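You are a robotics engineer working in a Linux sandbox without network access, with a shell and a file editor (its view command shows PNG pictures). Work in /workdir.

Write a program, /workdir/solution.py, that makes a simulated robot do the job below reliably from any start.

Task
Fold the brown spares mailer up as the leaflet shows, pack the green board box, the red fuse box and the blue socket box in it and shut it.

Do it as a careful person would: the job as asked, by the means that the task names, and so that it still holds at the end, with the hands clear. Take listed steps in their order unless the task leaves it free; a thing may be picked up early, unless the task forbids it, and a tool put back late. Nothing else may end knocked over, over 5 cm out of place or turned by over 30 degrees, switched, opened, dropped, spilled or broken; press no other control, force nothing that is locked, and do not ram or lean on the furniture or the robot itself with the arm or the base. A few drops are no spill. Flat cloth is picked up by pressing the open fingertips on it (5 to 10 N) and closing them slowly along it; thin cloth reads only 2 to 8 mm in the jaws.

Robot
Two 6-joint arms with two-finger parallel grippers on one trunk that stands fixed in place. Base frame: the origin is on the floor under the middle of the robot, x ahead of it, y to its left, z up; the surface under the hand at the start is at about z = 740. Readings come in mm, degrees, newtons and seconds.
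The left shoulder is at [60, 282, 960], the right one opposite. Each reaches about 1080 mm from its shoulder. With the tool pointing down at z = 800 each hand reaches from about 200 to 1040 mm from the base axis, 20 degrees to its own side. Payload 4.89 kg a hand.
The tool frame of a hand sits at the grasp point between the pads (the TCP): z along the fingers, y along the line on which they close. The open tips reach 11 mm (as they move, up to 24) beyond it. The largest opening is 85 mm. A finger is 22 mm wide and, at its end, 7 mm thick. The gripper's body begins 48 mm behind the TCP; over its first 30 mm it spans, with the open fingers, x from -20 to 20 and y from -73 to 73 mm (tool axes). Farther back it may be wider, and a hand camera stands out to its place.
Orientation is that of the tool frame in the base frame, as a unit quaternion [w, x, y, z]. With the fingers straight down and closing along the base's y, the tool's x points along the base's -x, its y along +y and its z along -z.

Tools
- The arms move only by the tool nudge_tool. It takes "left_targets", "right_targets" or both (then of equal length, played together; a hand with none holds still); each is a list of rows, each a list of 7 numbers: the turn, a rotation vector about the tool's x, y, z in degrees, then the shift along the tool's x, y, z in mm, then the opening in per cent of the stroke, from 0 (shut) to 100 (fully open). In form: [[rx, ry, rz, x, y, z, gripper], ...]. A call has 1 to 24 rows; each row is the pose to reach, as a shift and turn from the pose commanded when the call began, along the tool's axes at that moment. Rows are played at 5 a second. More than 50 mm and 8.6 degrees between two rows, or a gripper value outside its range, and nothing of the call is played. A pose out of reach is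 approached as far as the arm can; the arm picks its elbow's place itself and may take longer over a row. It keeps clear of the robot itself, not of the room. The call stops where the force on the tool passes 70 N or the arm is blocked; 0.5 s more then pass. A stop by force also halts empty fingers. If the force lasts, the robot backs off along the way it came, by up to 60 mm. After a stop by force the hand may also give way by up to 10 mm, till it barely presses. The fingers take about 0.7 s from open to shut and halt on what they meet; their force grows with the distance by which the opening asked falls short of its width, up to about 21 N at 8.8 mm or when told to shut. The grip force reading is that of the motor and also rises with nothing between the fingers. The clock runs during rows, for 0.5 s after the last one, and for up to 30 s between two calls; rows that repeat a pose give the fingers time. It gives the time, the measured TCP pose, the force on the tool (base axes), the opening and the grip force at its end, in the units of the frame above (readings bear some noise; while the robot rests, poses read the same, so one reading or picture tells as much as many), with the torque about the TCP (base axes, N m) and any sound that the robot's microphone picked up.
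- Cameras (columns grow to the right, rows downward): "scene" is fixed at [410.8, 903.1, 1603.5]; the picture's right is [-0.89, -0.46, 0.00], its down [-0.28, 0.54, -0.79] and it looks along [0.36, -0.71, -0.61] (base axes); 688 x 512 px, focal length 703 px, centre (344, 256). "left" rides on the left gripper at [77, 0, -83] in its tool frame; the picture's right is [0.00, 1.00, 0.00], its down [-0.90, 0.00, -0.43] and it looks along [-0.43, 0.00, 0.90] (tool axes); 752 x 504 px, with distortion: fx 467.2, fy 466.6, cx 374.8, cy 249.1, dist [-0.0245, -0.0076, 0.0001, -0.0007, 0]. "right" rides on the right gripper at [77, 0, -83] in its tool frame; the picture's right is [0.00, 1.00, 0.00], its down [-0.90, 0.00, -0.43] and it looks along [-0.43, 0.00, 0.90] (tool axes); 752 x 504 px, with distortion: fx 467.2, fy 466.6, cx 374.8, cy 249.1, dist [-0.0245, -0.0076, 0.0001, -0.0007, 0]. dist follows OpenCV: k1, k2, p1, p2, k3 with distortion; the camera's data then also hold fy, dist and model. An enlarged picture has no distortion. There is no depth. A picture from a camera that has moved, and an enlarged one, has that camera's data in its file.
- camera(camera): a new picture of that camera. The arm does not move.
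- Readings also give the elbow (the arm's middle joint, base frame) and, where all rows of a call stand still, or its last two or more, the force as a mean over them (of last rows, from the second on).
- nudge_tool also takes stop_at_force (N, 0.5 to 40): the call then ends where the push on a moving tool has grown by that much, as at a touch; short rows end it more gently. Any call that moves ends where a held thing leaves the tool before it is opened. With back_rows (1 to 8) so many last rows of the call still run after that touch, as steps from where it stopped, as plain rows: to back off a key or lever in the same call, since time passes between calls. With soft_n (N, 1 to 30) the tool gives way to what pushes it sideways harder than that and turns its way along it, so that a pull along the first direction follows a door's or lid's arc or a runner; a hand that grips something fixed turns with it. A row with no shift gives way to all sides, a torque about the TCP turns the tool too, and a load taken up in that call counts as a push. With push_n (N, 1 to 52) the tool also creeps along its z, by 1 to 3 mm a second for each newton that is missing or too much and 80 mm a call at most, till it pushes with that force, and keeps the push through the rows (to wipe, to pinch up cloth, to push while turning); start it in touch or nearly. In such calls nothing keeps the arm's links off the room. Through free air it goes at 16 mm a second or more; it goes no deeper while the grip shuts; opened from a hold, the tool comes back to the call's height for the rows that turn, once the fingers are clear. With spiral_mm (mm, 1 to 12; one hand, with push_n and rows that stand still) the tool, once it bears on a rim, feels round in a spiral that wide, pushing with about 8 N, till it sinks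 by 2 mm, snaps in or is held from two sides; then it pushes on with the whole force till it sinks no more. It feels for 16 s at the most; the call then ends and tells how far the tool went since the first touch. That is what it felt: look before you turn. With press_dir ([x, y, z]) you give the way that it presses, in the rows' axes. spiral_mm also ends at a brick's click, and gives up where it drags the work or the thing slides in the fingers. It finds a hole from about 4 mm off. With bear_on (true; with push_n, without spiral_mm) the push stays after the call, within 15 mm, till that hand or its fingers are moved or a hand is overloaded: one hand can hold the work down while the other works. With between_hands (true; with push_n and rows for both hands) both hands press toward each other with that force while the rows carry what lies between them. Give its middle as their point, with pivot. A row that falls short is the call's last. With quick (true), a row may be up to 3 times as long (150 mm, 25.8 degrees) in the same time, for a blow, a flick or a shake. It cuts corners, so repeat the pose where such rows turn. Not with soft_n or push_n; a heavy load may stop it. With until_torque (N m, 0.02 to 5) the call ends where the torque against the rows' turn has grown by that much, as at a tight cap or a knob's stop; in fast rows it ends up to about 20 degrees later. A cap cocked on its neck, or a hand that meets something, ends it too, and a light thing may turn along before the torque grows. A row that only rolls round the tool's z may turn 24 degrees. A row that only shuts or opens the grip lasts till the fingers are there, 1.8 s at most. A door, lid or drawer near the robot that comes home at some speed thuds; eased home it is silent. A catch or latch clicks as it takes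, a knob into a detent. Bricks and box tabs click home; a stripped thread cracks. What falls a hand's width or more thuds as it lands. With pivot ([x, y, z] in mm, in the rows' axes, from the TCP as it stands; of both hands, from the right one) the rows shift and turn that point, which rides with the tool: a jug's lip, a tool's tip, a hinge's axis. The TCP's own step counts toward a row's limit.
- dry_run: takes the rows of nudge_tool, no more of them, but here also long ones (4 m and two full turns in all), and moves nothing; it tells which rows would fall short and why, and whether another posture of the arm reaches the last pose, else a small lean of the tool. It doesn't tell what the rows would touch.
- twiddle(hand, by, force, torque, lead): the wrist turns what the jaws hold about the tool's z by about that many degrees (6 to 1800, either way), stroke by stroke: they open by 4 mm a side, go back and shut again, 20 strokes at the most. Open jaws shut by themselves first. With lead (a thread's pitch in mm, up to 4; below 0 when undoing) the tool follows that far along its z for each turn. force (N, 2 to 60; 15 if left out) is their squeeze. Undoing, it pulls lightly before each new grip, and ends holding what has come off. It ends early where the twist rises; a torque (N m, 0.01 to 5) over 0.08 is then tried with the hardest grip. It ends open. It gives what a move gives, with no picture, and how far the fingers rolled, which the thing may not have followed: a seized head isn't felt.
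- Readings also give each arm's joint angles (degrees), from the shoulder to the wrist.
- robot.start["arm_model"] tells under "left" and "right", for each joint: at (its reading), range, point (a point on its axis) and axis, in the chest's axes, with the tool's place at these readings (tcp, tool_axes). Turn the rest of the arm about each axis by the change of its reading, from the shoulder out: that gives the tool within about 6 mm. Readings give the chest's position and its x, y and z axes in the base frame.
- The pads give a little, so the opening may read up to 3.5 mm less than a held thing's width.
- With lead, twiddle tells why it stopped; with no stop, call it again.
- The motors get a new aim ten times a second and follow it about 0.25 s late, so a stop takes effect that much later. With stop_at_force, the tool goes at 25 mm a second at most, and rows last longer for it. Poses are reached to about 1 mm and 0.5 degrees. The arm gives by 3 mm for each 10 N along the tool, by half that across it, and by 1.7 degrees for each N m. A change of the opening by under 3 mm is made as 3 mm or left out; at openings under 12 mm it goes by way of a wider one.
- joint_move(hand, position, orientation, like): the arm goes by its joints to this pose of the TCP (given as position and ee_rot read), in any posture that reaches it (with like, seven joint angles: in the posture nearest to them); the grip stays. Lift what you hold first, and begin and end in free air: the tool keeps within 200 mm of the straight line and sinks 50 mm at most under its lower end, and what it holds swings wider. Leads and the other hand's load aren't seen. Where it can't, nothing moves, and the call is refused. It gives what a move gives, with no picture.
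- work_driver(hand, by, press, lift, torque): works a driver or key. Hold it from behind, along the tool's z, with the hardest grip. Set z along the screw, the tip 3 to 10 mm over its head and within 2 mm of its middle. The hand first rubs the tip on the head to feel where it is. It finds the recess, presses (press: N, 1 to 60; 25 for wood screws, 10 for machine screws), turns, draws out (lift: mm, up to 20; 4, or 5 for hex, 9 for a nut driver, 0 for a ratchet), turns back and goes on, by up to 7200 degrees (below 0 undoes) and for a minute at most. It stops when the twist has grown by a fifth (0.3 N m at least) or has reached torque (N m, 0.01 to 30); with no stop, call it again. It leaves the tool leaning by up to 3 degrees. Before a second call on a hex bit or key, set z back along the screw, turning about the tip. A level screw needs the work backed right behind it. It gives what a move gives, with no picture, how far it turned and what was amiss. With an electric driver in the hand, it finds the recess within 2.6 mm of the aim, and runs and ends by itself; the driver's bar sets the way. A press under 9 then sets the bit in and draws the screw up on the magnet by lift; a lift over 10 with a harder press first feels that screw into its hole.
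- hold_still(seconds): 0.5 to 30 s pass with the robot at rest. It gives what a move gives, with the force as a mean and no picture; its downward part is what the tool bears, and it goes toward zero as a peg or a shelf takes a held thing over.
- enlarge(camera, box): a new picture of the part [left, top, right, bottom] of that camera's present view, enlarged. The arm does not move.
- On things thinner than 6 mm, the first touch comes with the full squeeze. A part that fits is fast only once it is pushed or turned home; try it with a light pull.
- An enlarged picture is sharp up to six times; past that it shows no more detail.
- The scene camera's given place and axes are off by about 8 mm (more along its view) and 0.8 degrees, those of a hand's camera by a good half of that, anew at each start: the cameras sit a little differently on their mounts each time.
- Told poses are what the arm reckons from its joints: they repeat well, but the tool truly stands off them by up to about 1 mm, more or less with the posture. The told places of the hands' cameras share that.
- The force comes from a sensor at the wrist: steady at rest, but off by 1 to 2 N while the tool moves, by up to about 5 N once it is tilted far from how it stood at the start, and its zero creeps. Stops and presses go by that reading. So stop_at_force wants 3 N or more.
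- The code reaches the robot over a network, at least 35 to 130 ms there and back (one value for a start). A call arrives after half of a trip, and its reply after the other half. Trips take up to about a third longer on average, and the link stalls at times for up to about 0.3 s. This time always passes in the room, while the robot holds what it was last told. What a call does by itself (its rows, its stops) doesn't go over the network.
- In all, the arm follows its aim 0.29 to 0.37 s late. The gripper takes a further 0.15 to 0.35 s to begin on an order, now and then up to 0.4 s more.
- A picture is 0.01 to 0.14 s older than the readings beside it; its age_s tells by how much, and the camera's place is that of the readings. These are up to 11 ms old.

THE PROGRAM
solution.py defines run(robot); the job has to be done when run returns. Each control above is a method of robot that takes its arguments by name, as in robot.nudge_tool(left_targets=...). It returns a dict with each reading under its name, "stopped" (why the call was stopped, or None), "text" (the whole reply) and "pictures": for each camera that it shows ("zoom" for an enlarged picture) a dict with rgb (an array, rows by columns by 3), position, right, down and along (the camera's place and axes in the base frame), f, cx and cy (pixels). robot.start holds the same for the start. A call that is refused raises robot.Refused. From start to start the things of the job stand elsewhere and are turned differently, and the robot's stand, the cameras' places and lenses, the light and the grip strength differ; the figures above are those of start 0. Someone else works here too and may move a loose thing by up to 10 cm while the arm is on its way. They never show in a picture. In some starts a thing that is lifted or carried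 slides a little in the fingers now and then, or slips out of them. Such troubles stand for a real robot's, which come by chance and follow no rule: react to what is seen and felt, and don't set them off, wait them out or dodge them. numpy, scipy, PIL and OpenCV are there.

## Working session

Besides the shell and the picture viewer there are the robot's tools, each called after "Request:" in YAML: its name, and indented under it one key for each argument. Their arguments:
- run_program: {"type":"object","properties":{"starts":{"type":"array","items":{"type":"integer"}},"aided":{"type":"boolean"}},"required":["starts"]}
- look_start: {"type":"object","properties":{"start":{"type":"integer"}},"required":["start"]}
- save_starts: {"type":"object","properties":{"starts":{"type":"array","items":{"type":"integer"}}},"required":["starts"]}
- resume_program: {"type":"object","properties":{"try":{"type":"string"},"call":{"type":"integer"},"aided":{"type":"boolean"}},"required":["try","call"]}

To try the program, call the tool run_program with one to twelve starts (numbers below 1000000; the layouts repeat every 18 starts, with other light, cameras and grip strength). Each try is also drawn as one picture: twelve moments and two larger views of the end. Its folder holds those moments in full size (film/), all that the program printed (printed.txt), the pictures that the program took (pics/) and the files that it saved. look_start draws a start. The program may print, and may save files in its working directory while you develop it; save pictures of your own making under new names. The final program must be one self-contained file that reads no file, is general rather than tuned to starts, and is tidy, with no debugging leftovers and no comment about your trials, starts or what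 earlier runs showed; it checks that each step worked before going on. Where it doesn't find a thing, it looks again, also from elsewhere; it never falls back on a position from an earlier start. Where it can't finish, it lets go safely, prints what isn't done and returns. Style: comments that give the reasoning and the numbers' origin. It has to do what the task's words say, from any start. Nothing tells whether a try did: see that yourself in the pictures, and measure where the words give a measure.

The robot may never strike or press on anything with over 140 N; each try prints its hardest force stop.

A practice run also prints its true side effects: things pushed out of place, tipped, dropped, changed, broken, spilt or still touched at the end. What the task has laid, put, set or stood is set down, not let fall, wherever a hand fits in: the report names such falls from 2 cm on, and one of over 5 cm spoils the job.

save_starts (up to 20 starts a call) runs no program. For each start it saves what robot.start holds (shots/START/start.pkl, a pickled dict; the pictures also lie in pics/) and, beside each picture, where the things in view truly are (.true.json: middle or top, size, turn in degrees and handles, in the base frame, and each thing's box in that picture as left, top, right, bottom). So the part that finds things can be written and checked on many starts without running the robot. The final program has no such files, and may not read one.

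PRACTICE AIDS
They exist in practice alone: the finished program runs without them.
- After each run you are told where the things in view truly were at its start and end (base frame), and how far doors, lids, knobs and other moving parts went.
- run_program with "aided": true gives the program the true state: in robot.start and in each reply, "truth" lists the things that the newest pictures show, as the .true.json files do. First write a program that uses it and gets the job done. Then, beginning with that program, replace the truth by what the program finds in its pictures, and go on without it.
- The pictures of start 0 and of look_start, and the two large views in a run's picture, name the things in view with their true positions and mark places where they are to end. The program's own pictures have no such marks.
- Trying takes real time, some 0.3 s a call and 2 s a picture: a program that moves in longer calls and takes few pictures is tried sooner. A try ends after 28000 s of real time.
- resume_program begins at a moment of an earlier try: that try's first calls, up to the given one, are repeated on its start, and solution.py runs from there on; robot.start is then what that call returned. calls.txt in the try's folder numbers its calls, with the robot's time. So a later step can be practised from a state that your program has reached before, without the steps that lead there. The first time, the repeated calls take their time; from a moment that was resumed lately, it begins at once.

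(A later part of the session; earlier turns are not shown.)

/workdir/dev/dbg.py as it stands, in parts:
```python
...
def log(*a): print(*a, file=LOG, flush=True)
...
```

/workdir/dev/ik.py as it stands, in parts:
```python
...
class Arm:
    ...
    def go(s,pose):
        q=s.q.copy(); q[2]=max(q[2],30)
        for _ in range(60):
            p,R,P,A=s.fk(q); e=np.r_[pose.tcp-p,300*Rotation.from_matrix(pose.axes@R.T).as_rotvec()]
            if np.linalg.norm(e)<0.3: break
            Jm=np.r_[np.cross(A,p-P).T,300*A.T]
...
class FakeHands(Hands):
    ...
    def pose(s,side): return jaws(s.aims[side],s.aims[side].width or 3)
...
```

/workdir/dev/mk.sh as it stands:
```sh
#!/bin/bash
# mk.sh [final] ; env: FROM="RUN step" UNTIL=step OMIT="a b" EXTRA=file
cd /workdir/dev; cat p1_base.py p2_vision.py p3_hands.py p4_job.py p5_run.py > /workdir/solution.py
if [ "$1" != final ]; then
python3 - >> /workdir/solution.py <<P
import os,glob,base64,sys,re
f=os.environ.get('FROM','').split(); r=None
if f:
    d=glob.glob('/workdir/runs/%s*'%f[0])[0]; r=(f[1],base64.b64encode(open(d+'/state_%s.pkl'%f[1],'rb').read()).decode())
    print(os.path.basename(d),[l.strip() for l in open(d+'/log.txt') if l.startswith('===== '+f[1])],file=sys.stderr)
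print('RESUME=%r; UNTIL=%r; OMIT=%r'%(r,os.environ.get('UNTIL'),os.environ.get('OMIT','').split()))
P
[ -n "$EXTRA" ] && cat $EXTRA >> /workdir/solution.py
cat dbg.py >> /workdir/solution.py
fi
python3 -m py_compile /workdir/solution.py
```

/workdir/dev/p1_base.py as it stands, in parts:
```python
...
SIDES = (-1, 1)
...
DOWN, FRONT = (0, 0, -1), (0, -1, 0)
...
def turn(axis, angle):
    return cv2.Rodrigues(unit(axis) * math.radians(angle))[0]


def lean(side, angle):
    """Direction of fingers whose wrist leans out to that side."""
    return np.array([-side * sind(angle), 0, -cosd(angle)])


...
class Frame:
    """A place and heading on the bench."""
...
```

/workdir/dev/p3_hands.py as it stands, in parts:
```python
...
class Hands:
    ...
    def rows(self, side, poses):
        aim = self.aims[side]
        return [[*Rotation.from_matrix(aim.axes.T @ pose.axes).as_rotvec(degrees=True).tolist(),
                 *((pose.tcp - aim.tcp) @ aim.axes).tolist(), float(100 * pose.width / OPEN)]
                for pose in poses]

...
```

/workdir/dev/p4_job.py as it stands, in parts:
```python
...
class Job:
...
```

```bash
cd /workdir; cat dev/p2_vision.py; cat dev/dbg.py
```

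```text
# -------------------------------------------------------------------- seeing
# Things are found by laying a model's silhouette over the pictures.  A model is
# a list of slabs; a "shape" is a function from a few numbers to such a list.

Slab = namedtuple("Slab", "axes origin outline thickness")


def mailer_slabs(frame, angles):
    return [Slab(*place, PANELS[name].outline, CARD) for name, place in folded(frame, angles).items()]


def item_slabs(item, frame, foot=0):
    length, width, height = item.size
    outline = rectangle(-length / 2, length / 2, -width / 2, width / 2)
    return [Slab(frame.axes, frame.world((0, 0, foot + height / 2)), outline, height)]


def corners(slab):
    """The outline on both faces, in the base frame."""
    flat = np.array(slab.outline, float) @ slab.axes[:, :2].T + slab.origin
    return np.concatenate([flat + face * slab.thickness / 2 * slab.axes[:, 2] for face in (-1, 1)])


def finger_hulls(pose):
    """Generous convex hulls round both fingers and their links, in the base frame."""
    tip, gap = tip_reach(pose.width) + 1, pose.width / 2
    profile = ((gap - 2, tip, 13), (gap + 10, tip, 13), (gap + 17, tip - 12, 13), (gap + 35, tip - 50, 15),
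               (gap - 2, tip - 45, 15))
    return [np.array([(a * x, sign * y, z) for y, z, x in profile for a in (-1, 1)]) @ pose.axes.T + pose.tcp
            for sign in (-1, 1)]


class View:
    """A hand camera's picture, as logs of red, green and blue relative to grey."""

    def __init__(self, picture, pose, mount):
        self.mount = mount           # correction of the told place; shared by a camera's views
        self.told = np.array(picture["position"], float)
        self.axes = np.column_stack([picture[key] for key in ("right", "down", "along")])
        self.focal = np.array([picture["f"], picture.get("fy", picture["f"])], float)
        self.centre = np.array([picture["cx"], picture["cy"]], float)
        lens = np.vstack([np.column_stack([np.diag(self.focal), self.centre]), (0, 0, 1)])
        distortion = np.array(picture.get("dist", np.zeros(5)), float)
        rgb = cv2.undistort(np.asarray(picture["rgb"], np.float32), lens, distortion)

        free = cv2.undistort(np.full(rgb.shape[:2], 255, np.uint8), lens, distortion) == 255
        self.free = (free & ~self.cover(finger_hulls(pose), free.shape)).astype(np.float32)

        # Adding 8 grey levels keeps the logs of dark pixels calm.  Bench and floor are
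        # grey and less brown than card, so the least brown fifth gives the colour cast.
        logs = np.log(cv2.GaussianBlur(rgb, (0, 0), 0.7) + 8)
        pixels = logs[self.free > 0][::7]
        brown = pixels @ BROWN.weights
        self.logs = logs - np.median(pixels[abs(brown - np.percentile(brown, 20)) < 0.1], axis=0)

    def project(self, points, mount=None):
        mount = self.mount if mount is None else mount
        seen = ((points - self.told) @ self.axes - mount[:3]) @ cv2.Rodrigues(np.radians(mount[3:]))[0]
        return self.centre + self.focal * seen[..., :2] / np.maximum(seen[..., 2:], 10)

    def cover(self, bodies, shape, scale=1):
        """Mask of the pixels that these convex bodies hide."""
        mask = np.zeros(shape, np.uint8)
        for body in bodies:
            hull = cv2.convexHull(np.round(self.project(body) * (8 / scale)).astype(np.int32))
            cv2.fillConvexPoly(mask, hull, 1, shift=3)
        return mask > 0

    def share(self, colour):
        """How fully each pixel has that colour: 0 for grey, 1 for the pure colour."""
        strength = self.logs @ np.array(colour.weights, np.float32) / colour.contrast
        foreign = self.logs @ np.array(colour.foreign, np.float32) > colour.limit
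        return np.where(foreign, 0, np.clip(strength, 0, 1.2)).astype(np.float32)

    def plan(self, image, points):
        """The image sampled at base-frame points, and whether each is in free view."""
        pixels = self.project(points)
        return sample(image, pixels), sample(self.free, pixels) > 0.99


def sample(image, pixels):
    pixels = np.asarray(pixels, np.float32)
    return cv2.remap(image, pixels[..., 0], pixels[..., 1], cv2.INTER_LINEAR)


def outline_points(slabs, spacing):
    """Points along the slabs' outlines: slab index, place and edge direction in the slab."""
    index, places, ways = [], [], []
    for i, slab in enumerate(slabs):
        for a, b in zip(slab.outline, [*slab.outline[1:], slab.outline[0]]):
            a, b = np.array([*a, 0.0]), np.array([*b, 0.0])
            count = max(1, round(np.linalg.norm(b - a) / spacing))
            index += [i] * count
            places += [a + (b - a) * (k + 0.5) / count for k in range(count)]
            ways += [unit(b - a)] * count
    return np.array(index), np.array(places), np.array(ways)


def placed(slabs, index, places):
    axes, origins = np.array([s.axes for s in slabs]), np.array([s.origin for s in slabs])
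    return np.einsum("nij,nj->ni", axes[index], places) + origins[index]


def silhouette(view, slabs, spacing):
    """Outline points with background beside them: index, place, pixel and outward normal."""
    index, places, ways = outline_points(slabs, spacing)
    pixels = view.project(placed(slabs, index, places))
    along = view.project(placed(slabs, index, places + ways)) - pixels
    across = unit(along[:, ::-1] * (1, -1) + 1e-9)
    to_face = np.outer([slabs[i].thickness / 2 for i in index], (0, 0, 1))
    face_shift = view.project(placed(slabs, index, places + to_face)) - pixels
    # Either side of an edge may be the outer one; the face lying farther out bounds it.
    normals = np.concatenate([across, -across])
    outer_face = np.sign(np.sum(normals * np.tile(face_shift, (2, 1)), axis=1))
    index = np.tile(index, 2)
    places = np.tile(places, (2, 1)) + np.tile(to_face, (2, 1)) * outer_face[:, None]
    pixels = view.project(placed(slabs, index, places))
    hidden = view.cover([corners(s) for s in slabs], view.free.shape).astype(np.float32)
    beside = pixels[:, None] + normals[:, None] * np.array([2.5, 5, 8])[:, None]
    within = pixels[:, None] + normals[:, None] * np.array([-6, 0, 6])[:, None]
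    keep = (sample(hidden, beside).max(axis=1) < 0.3) & (sample(view.free, within).min(axis=1) > 0.99)
    return index[keep], places[keep], pixels[keep], normals[keep]


def edge_offsets(share, pixels, normals, reach):
    """How far along each normal the colour ends, in pixels; NaN where it doesn't within reach."""
    if not len(pixels):
        return np.zeros(0)
    steps = np.arange(-reach - 3, reach + 3.1, 0.5)
    profiles = sample(share, pixels[:, None] + normals[:, None] * steps[:, None])
    drops = profiles[:, :-8] - profiles[:, 8:]                  # over 4 pixels
    best = np.argmax(drops * (1 - 0.3 * abs(steps[4:-4]) / reach), axis=1).clip(2, drops.shape[1] - 3)
    window = np.take_along_axis(profiles, best[:, None] + np.arange(-2, 11), axis=1)
    slopes = np.maximum(window[:, :-1] - window[:, 1:], 0) ** 2 + 1e-9
    offsets = steps[best + 4] + slopes @ np.arange(-2.75, 3, 0.5) / slopes.sum(axis=1)
    return np.where(window[:, 2] - window[:, 10] > 0.35, offsets, np.nan)


def overlay(views, shape, colour):
    """A function that counts where a shape and the colour disagree, at a third of the resolution."""
    small = [(view, view.share(colour)[::3, ::3] > 0.5, view.free[::3, ::3] > 0) for view in views]

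    def disagreement(values):
        bodies = [corners(slab) for slab in shape(values)]
        return sum(np.count_nonzero((view.cover(bodies, free.shape, 3) ^ coloured) & free)
                   for view, coloured, free in small)
    return disagreement


def descend(cost, values, steps):
    """Pattern search; crude, but it finds its way from far off."""
    values, lowest = np.array(values, float), cost(values)
    for scale in (1, 0.5, 0.25, 0.125):
        improved = True
        while improved:
            improved = False
            for change in np.concatenate([np.diag(steps), -np.diag(steps)]) * scale:
                trial = cost(values + change)
                if trial < lowest:
                    values, lowest, improved = values + change, trial, True
    return lowest, values


def refine(views, shape, colour, values, spreads, mounts=(), spacing=6):
    """Pulls the shape's silhouette onto the colour's edges.  Returns its numbers and the
    share of the silhouette that then lies on an edge.  Mounts given are adjusted too."""
    shares = [view.share(colour) for view in views]
    count = len(values)
    prior = np.concatenate([values, np.zeros(6 * len(mounts))])
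    spreads = np.concatenate([spreads, *[MOUNT_SPREAD] * len(mounts)])
    numbers = np.concatenate([values, *mounts])

    def adopt(numbers):
        for mount, value in zip(mounts, numbers[count:].reshape(-1, 6)):
            mount[:] = value
        return shape(numbers[:count])

    def match(reach):
        slabs, matches, total = adopt(numbers), [], 0
        for view, share in zip(views, shares):
            index, places, pixels, normals = silhouette(view, slabs, spacing)
            offsets = edge_offsets(share, pixels, normals, reach)
            found = abs(offsets) <= reach
            targets = pixels + normals * offsets[:, None]
            matches.append((view, index[found], places[found], targets[found], normals[found]))
            total += len(index)
        return matches, sum(len(m[1]) for m in matches) / max(total, 20)

    def misses(numbers, matches):
        slabs = adopt(numbers)
        return np.concatenate([(numbers - prior) / spreads] + [
            np.sum((view.project(placed(slabs, index, places)) - targets) * normals, axis=1)
            for view, index, places, targets, normals in matches])

    for reach in (16, 8, 4):
        numbers = least_squares(misses, numbers, args=(match(reach)[0],), loss="cauchy", x_scale=spreads,
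                                f_scale=reach / 4, diff_step=1e-6, ftol=1e-4, max_nfev=20).x
    return numbers[:count], match(3)[1]


# The told place of a hand's camera is off by about 4.5 mm and 0.5 degrees.
MOUNT_SPREAD = np.array([4.5, 4.5, 4.5, 0.5, 0.5, 0.5])


def bench_grid(height, cell):
    """Points over all the bench that the arms can reach."""
    x, y = np.meshgrid(np.arange(300, 1200, cell), np.arange(-750, 750, cell), indexing="ij")
    return np.stack([x, y, np.full(x.shape, BENCH_Z + height)], axis=-1)


def blobs(views, colour, height, cell):
    """Patches of the colour at that height, largest first, as arrays of (x, y).  What
    stands higher or lies on the floor falls elsewhere in each view and drops out."""
    points = bench_grid(height, cell)
    votes = np.zeros(points.shape[:2])
    for view in views:
        share, free = view.plan(view.share(colour), points)
        votes += np.where(share > 0.5, 1, -1) * free
    mask = cv2.morphologyEx((votes > 0).astype(np.uint8), cv2.MORPH_CLOSE, np.ones((7, 7), np.uint8))
    count, labels, stats, _ = cv2.connectedComponentsWithStats(mask)
    order = sorted(range(1, count), key=lambda i: -stats[i, cv2.CC_STAT_AREA])
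    return [points[labels == i][:, :2] for i in order[:30]]


def find_mailer(views, angles, guess=None, loose=(), mounts=()):
    """The mailer's frame, its angles with the loose ones measured, and how well that fits (0 to 1)."""
    def state(values):
        return Frame(*values[:3]), {**angles, **dict(zip(loose, values[3:]))}

    def shape(values):
        return mailer_slabs(*state(values))

    bends = [angles.get(name, 0) for name in loose]
    cost = overlay(views, shape, BROWN)
    if guess is None:
        patches = blobs(views, BROWN, CARD, 4)
        if not patches:
            return None, angles, 0
        middle = patches[0].mean(axis=0)
        frames = [Frame(*middle, yaw).moved(0, -BALANCE_Y) for yaw in range(-180, 180, 20)]
        starts = [[f.x, f.y, f.yaw, *bends] for f in frames]
    else:
        starts = [[guess.x, guess.y, guess.yaw, *bends]]
    steps = [16, 16, 8] + [16] * len(loose)
    values = min((descend(cost, start, steps) for start in starts), key=lambda result: result[0])[1]
    values, fit = refine(views, shape, BROWN, values, steps, mounts)
    return *state(values), fit


def flap_angle(views, frame, angles, name):
    """The angle at which a flap's outline lies best on edges of light and shade."""
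    def edginess(angle):
        slab = [Slab(*folded(frame, {**angles, name: angle})[name], PANELS[name].outline, CARD)]
        index, places, ways = outline_points(slab, 3)
        total = 0
        for view, light in zip(views, lights):
            pixels = view.project(placed(slab, index, places))
            along = unit(view.project(placed(slab, index, places + ways)) - pixels + 1e-9)
            across = along[:, None, ::-1] * (1, -1) * np.arange(-3, 4)[:, None]
            profiles = sample(light, pixels[:, None] + across)
            total += np.minimum(abs(profiles[:, 2:] - profiles[:, :-2]).max(axis=1), 0.25).mean()
        return total

    lights = [view.logs.mean(axis=2) for view in views]
    return max(range(-4, 130, 2), key=edginess)


def find_item(views, item, foot=0):
    """Frame of the box (X along its length) lying flat at that height, or None."""
    length, width, height = item.size
    best, best_fit = None, 0.6
    for patch in blobs(views, item.colour, foot + height / 2, 2):
        (x, y), sides, angle = cv2.minAreaRect(patch.astype(np.float32))
        if not (0.6 * length < max(sides) < length + 35 and 0.6 * width < min(sides) < width + 35):
            continue
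        for yaw in (angle, angle + 90):
            values, fit = refine(views, lambda v: item_slabs(item, Frame(*v), foot), item.colour,
                                 [x, y, yaw], [10, 10, 20], spacing=3)
            if fit > best_fit:
                best, best_fit = Frame(*values), fit
    return best


def find_bench_edge(views, near):
    """A frame on the bench's front edge with Y pointing across the bench, or None.

    The edge shows as a pale rim against the top.  Of all lines that pass between the
    robot and the point given, it is the one along which that step adds up highest."""
    along, across = np.meshgrid(np.arange(-450, 450, 10), np.arange(-400, 20, 1.0))
    grid = np.stack([along, across, 0 * along], axis=-1)
    images = [(view, np.where(cv2.dilate(view.share(BROWN), np.ones((15, 15))) < 0.5, view.logs.mean(axis=2), np.nan))
              for view in views]

    def best_line(yaw, gap):
        frame = Frame(*near[:2], yaw)
        points = frame.world(grid)
        total = np.zeros(len(across) - gap)
        for view, light in images:
            brightness, free = view.plan(light, points)
            steps = np.clip(brightness[:-gap] - brightness[gap:], -0.08, 0.08)
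            total += np.nansum(steps * (free[:-gap] & free[gap:]), axis=1)
        return total.max(), frame.moved(0, across[total.argmax() + gap // 2, 0])

    def strongest(yaws, gap):
        return max((best_line(yaw, gap) for yaw in yaws), key=lambda line: line[0])

    _, rough = strongest(range(-160, -20), 6)
    strength, edge = strongest(rough.yaw + np.linspace(-1, 1, 21), 4)
    # A clear step adds 0.08 for each 10 mm of line in each view.
    return edge if strength > 0.08 * 50 else None


# ======================= practice harness
import pickle, base64, time, sys, traceback
np.set_printoptions(precision=1, suppress=True, linewidth=250)
LOG = open('log.txt', 'w')
def log(*a): print(*a, file=LOG, flush=True)
G = dict(job=None, n=0, T={}, live=set(), scene=None)
def short(n): return ''.join(w[0] for w in n.split()) if ' ' in n else n
def tstate():
    T = G['T']; job = G['job']; m = T.get('brown spares mailer')
    if not m: return ''
    o = ''
    if job and job.box and 'brown spares mailer' in G['live']:
        c = job.box.local(m['centre']); o = 'M %.0f %.0f %.0f y%.1f t%.0f|' % (*c, wrap(m['yaw'] - job.box.yaw), m['tilt'])
    A = {n: t['now'] for n, t in sorted(T.items()) if 'now' in t and n in G['live']}; old = G.setdefault('A', {})
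    ch = {n: a for n, a in A.items() if abs(a - old.get(n, 0)) > 1.9}; old.update(ch)
    for it in ITEMS:
        t = T.get(it.name)
        if t and it.name in G['live'] and job and job.box:
            if np.linalg.norm(np.subtract(t['centre'], old.setdefault(it.name, t['centre']))) > 1.5:
                old[it.name] = t['centre']; o += ' %s(%d %d %d y%d t%d) ' % (it.name[0].upper(), *job.box.local(t['centre']), wrap(t['yaw'] - job.box.yaw, 180), t['tilt'])
    return o + ' '.join('%s=%.0f' % (short(n), a) for n, a in ch.items())
class Proxy:
    def __init__(s, r): s._r = r; s.start = r.start; s.Refused = r.Refused; s.note(r.start)
    def note(s, r, add=False):
        t = r.get('truth')
        if t:
            if not add: G['live'] = set()
            for x in t:
                n = x['name'].replace('brown spares mailer ', ''); G['T'][n] = x; G['live'].add(n)
    def __getattr__(s, name):
        f = getattr(s._r, name)
        def call(**kw):
            G['n'] += 1
            r = f(**kw); s.note(r, add=(name == 'camera' and G.get('last') == 'camera')); G['last'] = name
            fr = sys._getframe(1)
            while fr.f_back and fr.f_code.co_name in ('move', 'wait', 'view', 'views', 'swing', 'reaches', 'carry', '<listcomp>'): fr = fr.f_back
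            tag = '%3d %s:%d' % (G['n'], fr.f_code.co_name[:12], fr.f_lineno)
            job = G['job']
            if name in ('nudge_tool', 'hold_still') and job:
                B = job.box or ROBOT; o = ''
                for h in HAND.values():
                    if name == 'hold_still' or h + '_targets' in kw or np.linalg.norm(r[h + '_wrist_force']) > 4:
                        q = r[h + '_ee_rot']; R = Rotation.from_quat([*q[1:], q[0]]).as_matrix(); w = r[h + '_grip_width']
                        o += '|%s %d %d %d F%d %d %d w%.0f' % (h[0], *np.round(B.local(np.array(r[h + '_position']) + R[:, 2] * tip_reach(min(max(w, 0), 85)))), *np.round(np.array(r[h + '_wrist_force']) @ B.axes), w)
                extra = [l[:170] for l in r['text'].split('\n') if 'heard' in l or 'short' in l or 'reach' in l]
                log(tag, o, '|', tstate(), *(['STOP', r['stopped'][:70]] if r['stopped'] else []), *extra)
            elif name == 'dry_run': log(tag, 'DRY', r.get('every row is in reach'), r['text'][:260].replace('\n', ' '))
            elif name == 'camera':
                G.setdefault('pics', []).append((G['n'], kw['camera'], job and {s_: job.hands.pose(s_).width for s_ in SIDES}, r.get('truth')))
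            return r
        return call
_find_mailer, _find_item, _edge = find_mailer, find_item, find_bench_edge
def find_mailer(views, angles, guess=None, loose=(), mounts=(), **kw):
    t0 = time.time(); box, a, fit = _find_mailer(views, angles, guess, loose, mounts, **kw); m = G['T'].get('brown spares mailer')
    o = 'SEE fit %.2f' % fit
    if box:
        o += ' at %.0f %.0f %.1f' % (box.x, box.y, box.yaw)
        if m: o += ' err %s %.1f' % (box.local(m['centre'])[:2], wrap(m['yaw'] - box.yaw))
        o += ' ' + ' '.join('%s=%.0f' % (n, a[n]) for n in loose)
    if mounts: o += ' mounts %s %s' % tuple(mounts)
    log(o, '|', tstate().split('|')[-1], 't%.1f' % (time.time() - t0)); return box, a, fit
_flap = flap_angle
def flap_angle(views, frame, angles, name):
    a = _flap(views, frame, angles, name); n = name if name == 'lid' else '%s %s' % (HAND[name[1]], name[0].replace('wing', 'lid wing'))
    log('FLAP', n, a, G['T'].get(n, {}).get('now'), n in G['live']); return a
def find_item(views, item, *a, **kw):
    g = _find_item(views, item, *a, **kw); t = G['T'].get(item.name)
    log('ITEM', item.name, g and '%.0f %.0f %.0f' % (g.x, g.y, g.yaw), t and (('err %s %.0f' % (g.local(t['centre']), wrap(t['yaw'] - g.yaw, 180)) if g else t['centre']), 'tilt', t['tilt'], item.name in G['live']))
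    return g
def find_bench_edge(*a):
    e = _edge(*a); f = e[0] if isinstance(e, tuple) else e
    log('EDGE', f and '%.1f %.1f %.2f' % (f.x, f.y, f.yaw), e[1:] if isinstance(e, tuple) else ''); return e
def shot(half=230):
    job = G['job']; rb = job.hands.robot
    if not G['scene']: G['scene'] = rb.camera(camera='scene')['pictures']['scene']
    c = G['scene']; P = job.box.world((0, 30, 50)) - c['position']; z = P @ c['along']
    u, v, r = c['cx'] + c['f'] * (P @ c['right']) / z, c['cy'] + c['f'] * (P @ c['down']) / z, half * c['f'] / z
    rb.enlarge(camera='scene', box=[int(b) for b in (max(0, u - r), max(0, v - r * .74), min(688, u + r), min(512, v + r * .74))])
SKIP = ('hands', 'move')
def freeze(job):
    def enc(v):
        if isinstance(v, Frame): return ('F', v.x, v.y, v.yaw)
        if isinstance(v, Item): return ('I', ITEMS.index(v))
        if isinstance(v, Pose): return ('P', v.tcp, v.axes, v.width)
        if isinstance(v, dict): return ('D', [(enc(k), enc(x)) for k, x in v.items()])
        if isinstance(v, list): return ('L', [enc(x) for x in v])
        return ('V', v)
    return pickle.dumps(enc(dict({k: v for k, v in vars(job).items() if k not in SKIP}, aims=job.hands.aims, mounts=job.hands.mounts, n=G['n'])))
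def thaw(job, blob):
    def dec(v):
        k = v[0]
        return Frame(*v[1:]) if k == 'F' else ITEMS[v[1]] if k == 'I' else Pose(*v[1:]) if k == 'P' else {dec(a): dec(b) for a, b in v[1]} if k == 'D' else [dec(x) for x in v[1]] if k == 'L' else v[1]
    d = dec(pickle.loads(blob)); job.hands.aims = d.pop('aims'); job.hands.mounts = d.pop('mounts'); G['n'] = d.pop('n'); vars(job).update(d)
_Job, _run = Job, run
STEPS = ['survey', 'clear_bench', 'place_blank', 'raise_walls', 'turn_ears_in', 'lock_sides', 'pack', 'turn_wings_in', 'shut']
class Job(_Job):
    def __init__(s, robot):
        super().__init__(robot); G['job'] = s
        if RESUME: thaw(s, base64.b64decode(RESUME[1]))
def _wrap(name):
    f = getattr(_Job, name)
    def g(s, **kw):
        if kw: return f(s, **kw)
        if RESUME and STEPS.index(name) < STEPS.index(RESUME[0]): return
        if UNTIL and STEPS.index(name) > STEPS.index(UNTIL): return
        if name in OMIT: return
        log('=====', name, 'after call', G['n']); open('state_%s.pkl' % name, 'wb').write(freeze(s))
        try: f(s)
        except Exception as e:
            log('FAILED', name, repr(e)); log(traceback.format_exc()[-900:]) if not isinstance(e, (GiveUp, Blocked)) else None
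            if s.box: shot()
            raise
    return g
for _n in STEPS:
    if hasattr(_Job, _n): setattr(Job, _n, _wrap(_n))
def run(robot):
    try: _run(Proxy(robot))
    finally: pickle.dump(G.get('pics'), open('pics.pkl', 'wb')); log('END', G['n'])
```

```bash
cd /workdir; ls runs/039_start20 runs/039_start20/film | head -40; grep -n "=====" runs/039_start20/log.txt; tail -25 runs/039_start20/log.txt | cut -c1-330; cat dev/ik.py | head -70
```

```text
runs/039_start20:
calls.txt
film
film.png
log.txt
pics
pics.pkl
printed.txt
solution.py
state_clear_bench.pkl
state_lock_sides.pkl
state_place_blank.pkl
state_raise_walls.pkl
state_survey.pkl
state_turn_ears_in.pkl

runs/039_start20/film:
00_0s.png
01_22s.png
02_42s.png
03_70s.png
04_93s.png
05_111s.png
06_147s.png
07_184s.png
08_234s.png
09_293s.png
10_344s.png
11_392s.png
1:===== survey after call 0
11:===== clear_bench after call 9
14:===== place_blank after call 11
76:===== raise_walls after call 74
105:===== turn_ears_in after call 104
138:===== lock_sides after call 134
141 hold_ears:940 |r 89 9 12 F-1 -4 10 w3 | M -1 4 2 y-0.2 t0|
142 roll_side:965 |l -274 -47 86 F2 -1 -1 w0|r 89 6 12 F1 -2 10 w3 | M -1 1 2 y-0.2 t0|
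143 roll_side:966 |l -210 -47 -38 F2 -1 -2 w0|r 89 6 12 F0 -2 9 w3 | M -1 1 2 y-0.2 t0|
144 roll_side:967 |l -100 -8 101 F1 -1 -2 w0|r 89 7 12 F1 1 10 w3 | M -0 3 2 y-1.2 t0|lbe=89 liw=6 low=81 lwt=14
145 roll_side:971 |l -89 -8 69 F0 0 2 w55|r 89 7 12 F0 0 9 w3 | M -1 3 1 y-0.2 t0|liw=12 low=88 lwt=74
146 roll_side:973 |l -87 -8 57 F0 0 3 w48|r 89 7 12 F0 0 9 w3 | M -1 3 1 y-0.2 t0|lwt=95
147 roll_side:973 |l -84 -8 45 F0 0 3 w42|r 89 7 12 F0 0 9 w3 | M -1 3 1 y-0.2 t0|liw=26 lwt=98
148 roll_side:973 |l -79 -8 31 F0 0 2 w37|r 89 7 12 F0 0 9 w3 | M -1 3 1 y-0.2 t0|liw=42
149 roll_side:973 |l -80 -9 18 F-1 0 3 w33|r 90 7 12 F0 1 9 w3 | M -1 3 1 y-0.2 t0|liw=53
150 roll_side:976 |l -80 -9 17 F-1 0 3 w33|r 90 7 11 F0 1 8 w3 | M -1 3 1 y-0.2 t0|
151 roll_side:979 |l -83 -9 16 F0 0 0 w26 | M 1 3 2 y-0.2 t0|liw=64 STOP stopped in row 2 (left hand): the held thing left the tool; the comman
152 roll_side:979 |l -84 -8 16 F1 0 1 w25|r 90 7 11 F1 1 7 w3 | M -0 3 2 y-0.2 t0|
153 roll_side:979 |l -87 -8 18 F3 0 0 w21|r 89 6 11 F-1 1 6 w3 | M -1 3 2 y-0.2 t1|liw=82 lwt=84
154 click_in:985 |l -91 -9 21 F-3 -1 -3 w9|r 89 7 11 F2 1 6 w3 | M -1 3 3 y-0.2 t1|liw=109 low=90 lwt=71
155 click_in:986 |l -91 -8 17 F0 -4 17 w9|r 90 7 11 F1 1 6 w3 | M -0 3 1 y-0.2 t0|liw=104 lwt=77
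156 click_in:989 |l -89 -8 18 F0 0 0 w17|r 89 7 11 F0 1 5 w3 | M -1 3 2 y-0.2 t0|liw=100 lwt=79
157 click_in:985 |l -91 -9 21 F-4 0 -4 w10|r 89 7 11 F4 2 8 w3 | M -0 2 3 y-0.2 t1| heard: click, click
158 click_in:986 |l -91 -8 18 F-2 -2 14 w9|r 90 7 11 F2 3 7 w3 | M 1 3 2 y-0.2 t0|fw=89
159 release:994 |l -91 -8 18 F-1 -3 16 w9|r 90 -51 91 F0 1 -1 w35 | M -0 3 1 y-0.2 t0|bw=91 rbe=84
160 roll_side:965 |l -91 -8 18 F-1 -2 16 w9|r 274 -47 86 F-1 0 2 w0 | M -0 3 2 y-0.2 t0|
161 roll_side:966 |l -91 -8 18 F-1 -2 16 w9|r 252 -47 5 F0 0 2 w0 | M -0 3 2 y-0.2 t0| right hand out of reach, approached as far as the arm can: row 5 (row 5: the arm would meet the robot's body; short by 6.0 mm and 0.0 degrees)
FAILED lock_sides Blocked('a pose is out of reach')
164 let_go:598 |l -89 -8 151 F0 0 0 w25 | M -0 3 1 y-0.2 t0|
165 let_go:598 |r 308 -47 120 F0 1 1 w16 | M -0 3 1 y-0.2 t0|
END 165
"""offline reach check: exec this"""
import pickle,sys
for _f in ('p1_base','p2_vision','p3_hands','p4_job'): exec(open('/workdir/dev/%s.py'%_f).read())
np.set_printoptions(precision=0,suppress=True,linewidth=200)
S=pickle.load(open('/workdir/shots/2/start.pkl','rb'))
J=[0,1,3,4,5,6]; DETAIL=0
class Arm:
    def __init__(s,side):
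        m=S['arm_model'][HAND[side]]; s.q0=np.array(m['at'])[J]; s.rng=np.array(m['range'])[J]
        s.pt=np.array(m['point'])[J]+S['chest position']; s.ax=np.array(m['axis'])[J]; s.tcp=np.array(m['tcp'])+S['chest position']; s.R=np.array(m['tool_axes']).T; s.q=s.q0.copy()
    def fk(s,q):
        R=np.eye(3);t=np.zeros(3);P=[];A=[]
        for p,a,d in zip(s.pt,s.ax,q-s.q0):
            P.append(R@p+t);A.append(R@a); r=turn(a,d); t=t+R@(p-r@p); R=R@r
        return R@s.tcp+t,R@s.R,np.array(P),np.array(A)
    def go(s,pose):
        q=s.q.copy(); q[2]=max(q[2],30)
        for _ in range(60):
            p,R,P,A=s.fk(q); e=np.r_[pose.tcp-p,300*Rotation.from_matrix(pose.axes@R.T).as_rotvec()]
            if np.linalg.norm(e)<0.3: break
            Jm=np.r_[np.cross(A,p-P).T,300*A.T]
            q=np.clip(q+np.clip(np.degrees(np.linalg.solve(Jm.T@Jm+25*np.eye(6),Jm.T@e)),-3,3),*s.rng.T)
        s.q=q if np.linalg.norm(e)<5 else s.q; return np.linalg.norm(e),q,P
class FakeHands(Hands):
    def __init__(s):
        s.arms={k:Arm(k) for k in SIDES}; s.aims={k:Pose(a.tcp,a.R,85) for k,a in s.arms.items()}; s.log=[]; s.mounts={}
    heard=property(lambda s:'click click',lambda s,v:None)
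    def pose(s,side): return jaws(s.aims[side],s.aims[side].width or 3)
    def move(s,paths,step=40,**kw):
        f=sys._getframe(1)
        for k,tr in s.divided(paths,40).items():
            for p in tr:
                e,q,P=s.arms[k].go(p); s.log.append((f.f_code.co_name+':%d'%f.f_lineno*DETAIL,k,e,q,P,p))
            s.aims[k]=tr[-1]
    def wait(s,t): pass
    def reaches(s,*a): return True
def mock(st,lifter):
    job=Job.__new__(Job); job.hands=h=FakeHands(); job.move=h.move; job.box=job.station=st; job.angles={}; job.lifter=lifter
    def look(loose=()): job.move({s:[viewpoint(job.station,s)] for s in SIDES})
    job.look=look
    look(); job.fold_back(); look(); job.fold_front(); look(); job.fold_ears(1); look(); job.fold_ears(-1); look(); job.lock_sides(); job.face_robot() if abs(st.yaw+90)>15 else 0; look(); job.fold_wing(1); look(); job.fold_wing(-1); look(); job.shut_lid(); look()
    return h.log
def report(log,all=False):
    seen={}
    for n,k,e,q,P,p in log: seen.setdefault((n,k),[]).append((e,*q,np.hypot(*P[3:,:2].T).min(),P[2:,2].min()-740))
    for (n,k),v in seen.items():
        v=np.array(v); lo,hi=v.min(0),v.max(0)
        bad=hi[0]>1 or lo[3]<15 or hi[3]>155 or lo[5]<15 and hi[5]>-15 or hi[5]>160 or lo[7]<200
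        if bad or all: print('  %-15s%2d err %3.0f'%(n,k,hi[0]),' '.join('%4.0f..%-4.0f'%z for z in zip(lo[1:7],hi[1:7])),'trunk %.0f low %.0f'%(lo[7],lo[8]),'*' if bad else '')
```

View /workdir/shots/2/pics/000_scene.png

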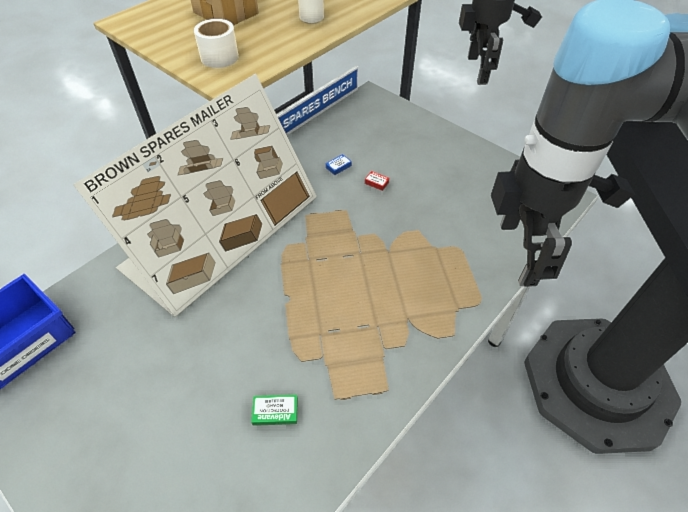

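```bash
cd /workdir; cat > /tmp/q.py <<'E'
exec(open('/workdir/dev/ik.py').read())
st=Frame(565,142,-135)
a=Arm(1)
print(a.pt, a.rng)
def tip(st,x,y,z,tilt=45,sw=0,side=1):
    h=turn((0,0,-side),sw)
    return st.pose((side*x,y,z),h@lean(side,tilt),h@FRONT,0)
for p in [tip(st,274,-47,86),tip(st,252,-47,5),tip(st,210,-47,-38),tip(st,210,-47,-38,35),tip(st,210,-47,-38,45,20),tip(st,210,-47,-38,45,-20)]:
    for _ in range(3): e,q,P=a.go(p)
    print(e,q); print(P.tolist().__repr__()[:0],P.ravel())
E
python3 /tmp/q.py; grep -n "joint angles" runs/039_start20/calls.txt | tail -2 | cut -c1-400; tail -3 runs/039_start20/calls.txt | cut -c1-300
```

```text
[[  60. -420.  960.]
 [  55. -282.  960.]
 [  97. -412. 1383.]
 [ 468. -399. 1258.]
 [ 464. -272. 1258.]
 [ 563. -268. 1158.]] [[-170.  170.]
 [ -95.  112.]
 [   2.  164.]
 [ -66.  273.]
 [-170.  170.]
 [-175.  175.]]
0.07201745780288829 [ 36.  28. 152. 224.  83.  83.]
 [  60. -420.  960.  -20. -308.  960.  217. -299. 1336.  221. -296.  944.  147. -193.  944.  255. -102.  943.]
0.00022663293880387795 [ 36.  48. 145. 238.  84.  84.]
 [  60. -420.  960.  -22. -309.  960.  310. -228. 1244.  238. -281.  863.  163. -178.  863.  271.  -86.  862.]
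0.21774763330567307 [ 37.  55. 136. 236.  85.  85.]
 [  60. -420.  960.  -24. -310.  960.  332. -204. 1204.  271. -250.  820.  194. -150.  820.  300.  -56.  820.]
0.1357452341735281 [ 38.  46. 135. 216.  86.  84.]
 [  60. -420.  960.  -25. -311.  960.  297. -226. 1255.  289. -232.  863.  211. -132.  863.  316.  -41.  838.]
0.003575515995598933 [ 48.  54. 132. 229. 106. 106.]
 [  60. -420.  960.  -42. -327.  960.  285. -162. 1212.  257. -193.  822.  163. -107.  822.  277.  -23.  819.]
0.00042312427280631837 [ 27.  54. 138. 230.  64.  61.]
 [  60. -420.  960.   -3. -297.  960.  361. -257. 1212.  292. -293.  828.  234. -180.  828.  334.  -80.  819.]
163 383.8 s enlarge
164 388.1 s nudge_tool
165 392.1 s nudge_tool
```

View /workdir/runs/039_start20/film/11_392s.png

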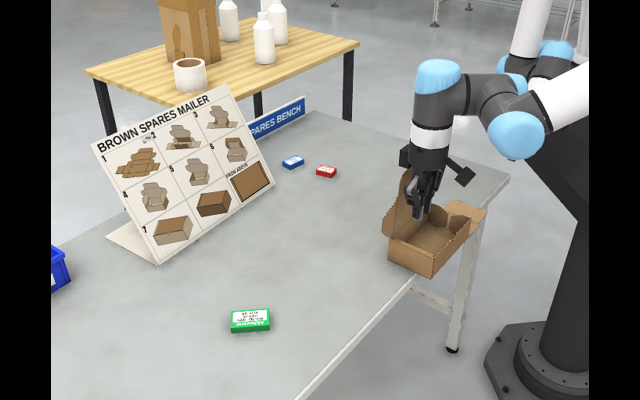

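```bash
cd /workdir; cat > /tmp/x.py <<'E'

def _explore(self):
    h=self.hands; h.aims={s:h.pose(s) for s in SIDES}
    side=1
    def tip(x,y,z,tilt=45,sw=0,dx=0):
        hd=turn((0,0,-side),sw)
        return self.box.pose((side*x+dx,y,z),hd@lean(side,tilt),hd@FRONT,0)
    for tilt,sw,dx in ((45,0,0),(45,0,-40),(45,0,-80),(45,-10,0),(45,15,0),(38,0,0),(30,0,0)):
        log('tilt',tilt,'sw',sw,'dx',dx)
        for z in (40,20,0,-20,-38):
            row=''
            for x in (190,210,230,250,270):
                r=h.robot._r.dry_run(right_targets=h.rows(1,[tip(x,-47,z,tilt,sw,dx)]))
                row+=' ok' if 'every row is in reach' in r['text'] else ' --'
                if (x,z,tilt,sw,dx)==(210,-38,45,0,0): log(r['text'][:700])
            log('%4d'%z,row)
Job.lock_sides=_explore
E
FROM="039_start20 lock_sides" UNTIL=lock_sides EXTRA=/tmp/x.py dev/mk.sh; sed -n 158,161p runs/039_start20/calls.txt
```

```text
158 375.5 s nudge_tool
159 379.3 s nudge_tool
160 381.9 s nudge_tool
161 383.7 s nudge_tool039_start20 ['===== lock_sides after call 134']
```

Request:
resume_program:
  try: "039_start20"
  call: 160
  aided: true

```text
start 20: the program ran to its end; ended at 391 s after 175 calls; force stops 0; side effects: wj mailer left side is still touched; wj mailer left inner is still touched; picture: runs/040_start20/film.png
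truly, at the start (base frame, mm): brown spares mailer middle [860.0, 87.0, 741.0], turned 97.0 degrees; green board box middle [985.0, 328.0, 748.0], turned -1.0 degrees; brown spares mailer inside top [856.0, 87.0, 743.0], turned 97.0 degrees; red fuse box middle [761.0, -225.0, 748.0], turned 147.0 degrees; blue socket box middle [850.0, -287.0, 748.0], turned -143.0 degrees; brown spares mailer right lid wing middle [682.0, 172.0, 741.0], turned to 0.0 degrees (shut 90.0, open 0.0); brown spares mailer tuck flap middle [615.0, 59.0, 741.0], turned to -0.0 degrees (shut 90.0, open 0.0); brown spares mailer lid middle [694.0, 68.0, 741.0], turned to -0.0 degrees (shut 90.0, open 0.0); brown spares mailer right back ear middle [765.0, 191.0, 741.0], turned to 0.0 degrees (shut 90.0, open 0.0); brown spares mailer left lid wing middle [706.0, -36.0, 741.0], turned to 0.0 degrees (shut 90.0, open 0.0); brown spares mailer back wall middle [776.0, 77.0, 741.0], turned to -0.0 degrees (shut 90.0, open 0.0); brown spares mailer left back ear middle [791.0, -35.0, 741.0], turned to 0.0 degrees (shut 90.0, open 0.0)
truly, at the end (base frame, mm): brown spares mailer middle [568.0, 143.0, 742.0], turned -135.0 degrees; green board box middle [985.0, 328.0, 748.0], turned -1.0 degrees; brown spares mailer inside top [571.0, 140.0, 743.0], turned -135.0 degrees; red fuse box middle [761.0, -225.0, 748.0], turned 147.0 degrees; blue socket box middle [850.0, -287.0, 748.0], turned -143.0 degrees; brown spares mailer left inner wall middle [629.0, 204.0, 774.0], turned to 99.6 degrees (shut 90.0, open 0.0); brown spares mailer left outer wall middle [633.0, 209.0, 772.0], turned to 90.0 degrees (shut 90.0, open 0.0); brown spares mailer left front ear middle [609.0, 228.0,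 771.0], turned to 89.5 degrees (shut 90.0, open 0.0); brown spares mailer left wall top middle [631.0, 207.0, 803.0], turned to 80.9 degrees (shut 90.0, open 0.0); brown spares mailer left back ear middle [652.0, 186.0, 770.0], turned to 89.5 degrees (shut 90.0, open 0.0); brown spares mailer left lid wing middle [678.0, 180.0, 855.0], turned to 0.1 degrees (shut 90.0, open 0.0); brown spares mailer front wall middle [529.0, 181.0, 772.0], turned to 89.1 degrees (shut 90.0, open 0.0); brown spares mailer back wall middle [606.0, 105.0, 772.0], turned to 90.7 degrees (shut 90.0, open 0.0); brown spares mailer lid middle [605.0, 106.0, 855.0], turned to 0.5 degrees (shut 90.0, open 0.0); brown spares mailer right inner wall middle [434.0, 7.0, 743.0], turned to -0.0 degrees (shut 90.0, open 0.0); brown spares mailer right wall top middle [457.0, 30.0, 742.0], turned to -0.0 degrees (shut 90.0, open 0.0)
truly, parts that move: brown spares mailer right lid wing turns from 90 (shut) to 0 (open) degrees: 0 at the start, 0 to 0.1 on the way, 0.1 at the end; brown spares mailer tuck flap turns from 90 (shut) to 0 (open) degrees: -0 at the start, -0 to 2.8 on the way, 1.4 at the end; brown spares mailer lid turns from 90 (shut) to 0 (open) degrees: -0 at the start, -0 to 14.4 on the way, 0.5 at the end; brown spares mailer right back ear turns from 90 (shut) to 0 (open) degrees: 0 at the start, -1.1 to 142.9 on the way, 83.5 at the end; brown spares mailer left lid wing turns from 90 (shut) to 0 (open) degrees: 0 at the start, 0 to 0.1 on the way, 0.1 at the end; brown spares mailer back wall turns from 90 (shut) to 0 (open) degrees: -0 at the start, -0.4 to 90.7 on the way, 90.7 at the end; brown spares mailer left back ear turns from 90 (shut) to 0 (open) degrees: 0 at the start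, -5.2 to 142.3 on the way, 89.5 at the end; brown spares mailer right outer wall turns from 90 (shut) to 0 (open) degrees: -0 at the start, -0 to 1 on the way, 0.9 at the end
The mailer is folded, packed and shut.
```

```bash
cd /workdir; cat runs/040_start20/log.txt | cut -c1-700
```

```text
===== lock_sides after call 134
tilt 45 sw 0 dx 0
  40  ok ok ok ok ok
  20  ok ok ok ok ok
   0  ok ok -- -- --
 -20  -- -- -- -- --
right hand would fall short: row 1 (row 1: the arm would meet the robot's body; short by 46.0 mm and 0.0 degrees; no clear posture reaches the last pose from here; it does with the tool turned by [-11.0, 11.0, 0.0] degrees about the base axes)
 -38  -- -- -- -- --
tilt 45 sw 0 dx -40
  40  ok ok ok ok ok
  20  ok ok ok ok ok
   0  ok ok ok ok --
 -20  ok ok -- -- --
 -38  ok ok -- -- --
tilt 45 sw 0 dx -80
  40  ok ok ok ok ok
  20  ok ok ok ok ok
   0  ok ok ok ok ok
 -20  ok ok ok ok --
 -38  ok ok ok ok --
tilt 45 sw -10 dx 0
  40  ok ok ok ok ok
  20  ok ok ok ok ok
   0  ok ok ok ok ok
 -20  ok ok -- -- --
 -38  ok -- -- -- --
tilt 45 sw 15 dx 0
  40  ok ok ok ok ok
  20  ok ok ok ok ok
   0  ok -- -- -- --
 -20  -- -- -- -- --
 -38  -- -- -- -- --
tilt 38 sw 0 dx 0
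  40  ok ok ok ok ok
  20  ok ok ok ok ok
   0  ok ok ok ok ok
 -20  ok ok ok ok ok
 -38  ok ok -- -- --
tilt 30 sw 0 dx 0
  40  ok ok ok ok ok
  20  ok ok ok ok ok
   0  ok ok ok ok ok
 -20  ok ok ok ok ok
 -38  ok ok ok ok ok
END 134
```

```bash
cd /workdir; sed -n 1,76p runs/039_start20/log.txt | cut -c1-170
```

```text
===== survey after call 0
  1 survey_views:676 |l -200 600 329 F0 0 0 w85|r 200 599 330 F1 0 0 w85 | 
SEE fit 0.98 at 862 86 96.7 err [1.8 2.2] 0.3  mounts [ 0.8  1.9 -3.6  0.6 -0.4  0.2] [-0.8  0.7 -2.4  0.2  0.7 -0.2] |  t1.4
  4 survey:691 |l -254 760 303 F0 -1 0 w85|r 96 760 303 F0 0 1 w85 | 
  7 survey:691 |l -179 616 302 F-1 0 1 w85|r 22 617 303 F0 0 1 w85 | 
SEE fit 0.98 at 861 88 96.7 err [-1.3  1.1] 0.3  mounts [ 2.9 -0.5 -4.   0.5 -0.3  0.2] [ 4.5 -1.6 -3.4  0.1  0.5 -0.2] |  t0.4
EDGE 642.8 243.3 -134.80 
ITEM green board box 987 331 179 ('err [2.4 3.  8. ] -0', 'tilt', 0, True)
ITEM red fuse box 762 -226 146 ('err [1.3 0.2 8. ] 1', 'tilt', 0, True)
ITEM blue socket box 853 -288 37 ('err [-1.8  2.1  8. ] 0', 'tilt', 0, True)
===== clear_bench after call 9
 10 clear_bench:1143 DRY None left hand would fall short: row 1, 2 (row 1: joint 3 at its end (1 is at the shoulder); short by 42.0 mm and 9.0 degrees; no clear posture r
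 11 clear_bench:1143 DRY  every row is in reach
===== place_blank after call 11
 12 drag_blank:761 |l 0 56 199 F0 0 0 w85|r -446 395 290 F0 0 0 w85 | M -1 1 1 y0.3 t0|
 13 drag_blank:762 |l -1 56 25 F0 0 -1 w85|r -194 200 327 F0 0 0 w85 | M -1 1 1 y0.3 t0|
 14 drag_blank:763 |l -1 56 3 F0 0 1 w85 | M -1 1 2 y0.3 t0| STOP stopped in row 9 (left hand): the force on the tool changed by as much
SEE fit 0.86 at 861 89 96.7 err [-1.5  1.1] 0.3  |  t0.1
 16 drag_blank:766 |r -446 396 290 F0 0 0 w85 | M -1 0 2 y0.3 t0|
 17 drag_blank:768 |l 0 56 3 F-2 0 10 w86 | M -1 0 1 y0.3 t0|
 18 drag_blank:769 |l 33 207 2 F-1 -4 8 w86 | M 24 131 1 y1.3 t0|
 19 drag_blank:769 |l 18 253 2 F4 2 11 w87 | M 36 173 2 y18.3 t0|
 20 drag_blank:769 |l 28 233 3 F0 1 3 w86 | M 49 157 1 y22.3 t0| STOP stopped in row 4 (left hand): the held thing left the tool; the comman
 21 drag_blank:769 |l 23 233 2 F-3 4 12 w87|r -446 396 291 F0 0 0 w85 | M 74 174 1 y47.3 t0|
 22 drag_blank:769 |l 19 254 3 F0 0 3 w86|r -446 395 290 F0 0 0 w85 | M 82 198 1 y56.3 t0| STOP stopped in row 9 (left hand): the held thing left the tool; the comman
 23 drag_blank:769 |l 42 252 2 F1 -5 12 w87|r -446 396 290 F0 0 0 w85 | M 118 222 1 y78.3 t0|
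 24 drag_blank:771 |l 0 56 82 F0 0 0 w85 | M -73 18 2 y-50.2 t0| STOP stopped in row 3 (left hand): the held thing left the tool; the comman
 25 drag_blank:771 |l 0 56 200 F0 0 0 w85|r 413 351 290 F0 0 0 w85 | M -73 18 2 y-50.2 t0|
 26 look:711 |l -175 20 302 F1 0 -1 w85|r 175 20 303 F0 1 0 w85 | M -73 18 2 y-50.2 t0|
SEE fit 0.14 at 544 154 -144.4 err [-81.9  26.5] -40.6  |  t0.1
SEE fit 0.97 at 626 181 -184.6 err [0.1 0.9] -0.4  |  t1.2
 29 drag_blank:761 |l 0 56 200 F0 0 0 w85|r 59 588 290 F0 0 0 w85 | M 0 1 2 y-0.4 t0|
 30 drag_blank:762 |l 0 56 25 F0 0 0 w85|r 104 274 328 F0 0 1 w85 | M 0 1 2 y-0.4 t0|
 31 drag_blank:763 |l 0 56 3 F1 0 2 w85 | M 0 1 1 y-0.4 t0| STOP stopped in row 9 (left hand): the force on the tool changed by as much
SEE fit 0.89 at 626 181 -184.7 err [0.1 0.9] -0.3  |  t0.1
 33 drag_blank:766 |r 59 588 289 F0 0 0 w85 | M 0 1 2 y-0.4 t0|
 34 drag_blank:768 |l -1 56 3 F1 -1 13 w86 | M 0 1 1 y-0.4 t0|
 35 drag_blank:769 |l 16 81 2 F-4 -1 10 w86 | M 28 27 1 y14.6 t0|
 36 drag_blank:769 |l 9 105 3 F-1 1 3 w86 | M 27 50 1 y20.6 t0| STOP stopped in row 5 (left hand): the held thing left the tool; the comman
 37 drag_blank:769 |l 16 81 1 F-4 -2 11 w87|r 59 588 290 F0 0 0 w85 | M 41 32 1 y31.6 t0|
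 38 drag_blank:771 |l 0 55 72 F0 -1 0 w85 | M -22 6 2 y-18.2 t0| STOP stopped in row 3 (left hand): the held thing left the tool; the comman
 39 drag_blank:771 |l 0 56 200 F0 0 0 w85|r 413 351 289 F0 0 0 w85 | M -22 6 2 y-18.2 t0|
 40 look:711 |l -175 20 303 F1 0 -1 w85|r 175 20 303 F0 0 1 w85 | M -22 6 2 y-18.2 t0|
SEE fit 0.98 at 582 153 -153.3 err [0.1 0.8] 0.3  |  t0.1
 43 drag_blank:761 |l 0 57 200 F0 0 0 w85|r 304 466 290 F0 0 0 w85 | M 0 1 2 y0.3 t0|
 44 drag_blank:762 |l 0 56 25 F0 0 0 w85|r 203 188 327 F0 0 0 w85 | M 0 1 2 y0.3 t0|
 45 drag_blank:763 |l 0 56 3 F0 0 1 w85 | M 0 1 2 y0.3 t0| STOP stopped in row 9 (left hand): the force on the tool changed by as much
SEE fit 0.85 at 582 153 -153.2 err [0.4 1.2] 0.2  |  t0.1
 47 drag_blank:766 |r 304 466 290 F0 0 0 w85 | M 0 1 1 y0.3 t0|
 48 drag_blank:768 |l 0 56 3 F0 -2 13 w86 | M 0 1 2 y0.3 t0|
 49 drag_blank:769 |l 4 56 2 F-4 1 10 w87 | M 15 2 1 y11.3 t0|
 50 drag_blank:771 |l 0 56 74 F0 0 -1 w85 | M -7 2 2 y-6.2 t0| STOP stopped in row 3 (left hand): the held thing left the tool; the comman
 51 drag_blank:771 |l 0 56 200 F0 0 -1 w85|r 413 351 290 F0 0 0 w85 | M -7 2 2 y-6.2 t0|
 52 look:711 |l -175 20 303 F1 0 -1 w85|r 174 20 303 F0 0 0 w85 | M -7 2 2 y-6.2 t0|
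SEE fit 0.98 at 568 145 -141.3 err [0.8 0.7] 0.3  |  t0.1
 55 drag_blank:761 |l 1 56 199 F-1 0 0 w85|r 379 396 290 F0 0 0 w85 | M 1 1 2 y0.3 t0|
 56 drag_blank:762 |l 0 57 25 F0 0 0 w85|r 225 144 327 F0 0 0 w85 | M 1 1 2 y0.3 t0|
 57 drag_blank:763 |l 0 57 3 F0 0 1 w85 | M 1 1 1 y0.3 t0| STOP stopped in row 9 (left hand): the force on the tool changed by as much
SEE fit 0.78 at 568 146 -141.3 err [1.1 1.1] 0.3  |  t0.1
 59 drag_blank:766 |r 378 395 290 F0 0 0 w85 | M 1 1 1 y0.3 t0|
 60 drag_blank:768 |l 0 56 3 F2 1 13 w86 | M 1 1 2 y0.3 t0|
 61 drag_blank:769 |l -1 56 2 F-4 3 10 w86 | M 4 -0 1 y4.3 t0|
 62 drag_blank:771 |l 0 55 73 F0 0 0 w85 | M -4 0 2 y-2.2 t0| STOP stopped in row 3 (left hand): the held thing left the tool; the comman
 63 drag_blank:771 |l 0 56 200 F0 0 0 w85|r 413 351 290 F0 0 0 w85 | M -4 0 2 y-2.2 t0|
 64 look:711 |l -175 19 303 F1 -1 -1 w85|r 174 20 303 F0 0 1 w85 | M -4 0 2 y-2.2 t0|
SEE fit 0.98 at 565 143 -136.8 err [-0.   0.3] -0.2  |  t0.1
 67 survey_views:676 |l -65 -18 330 F-1 0 0 w85|r 210 274 330 F0 -1 0 w85 | M -0 0 2 y-0.2 t0|
ITEM green board box 988 331 179 ('err [2.5 2.8 8. ] -0', 'tilt', 0, True)
ITEM red fuse box 763 -225 147 ('err [1.2 1.1 8. ] 0', 'tilt', 0, True)
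ITEM blue socket box 853 -287 37 ('err [-2.3  1.9  8. ] 0', 'tilt', 0, True)
 70 clear_bench:1143 DRY None left hand would fall short: row 1, 2 (row 1: joint 3 at its end (1 is at the shoulder); short by 48.0 mm and 10.0 degrees; no clear posture 
 71 clear_bench:1143 DRY  every row is in reach
 72 grips:1038 DRY  every row is in reach
 73 grips:1038 DRY  every row is in reach
 74 grips:1038 DRY  every row is in reach
===== raise_walls after call 74
```

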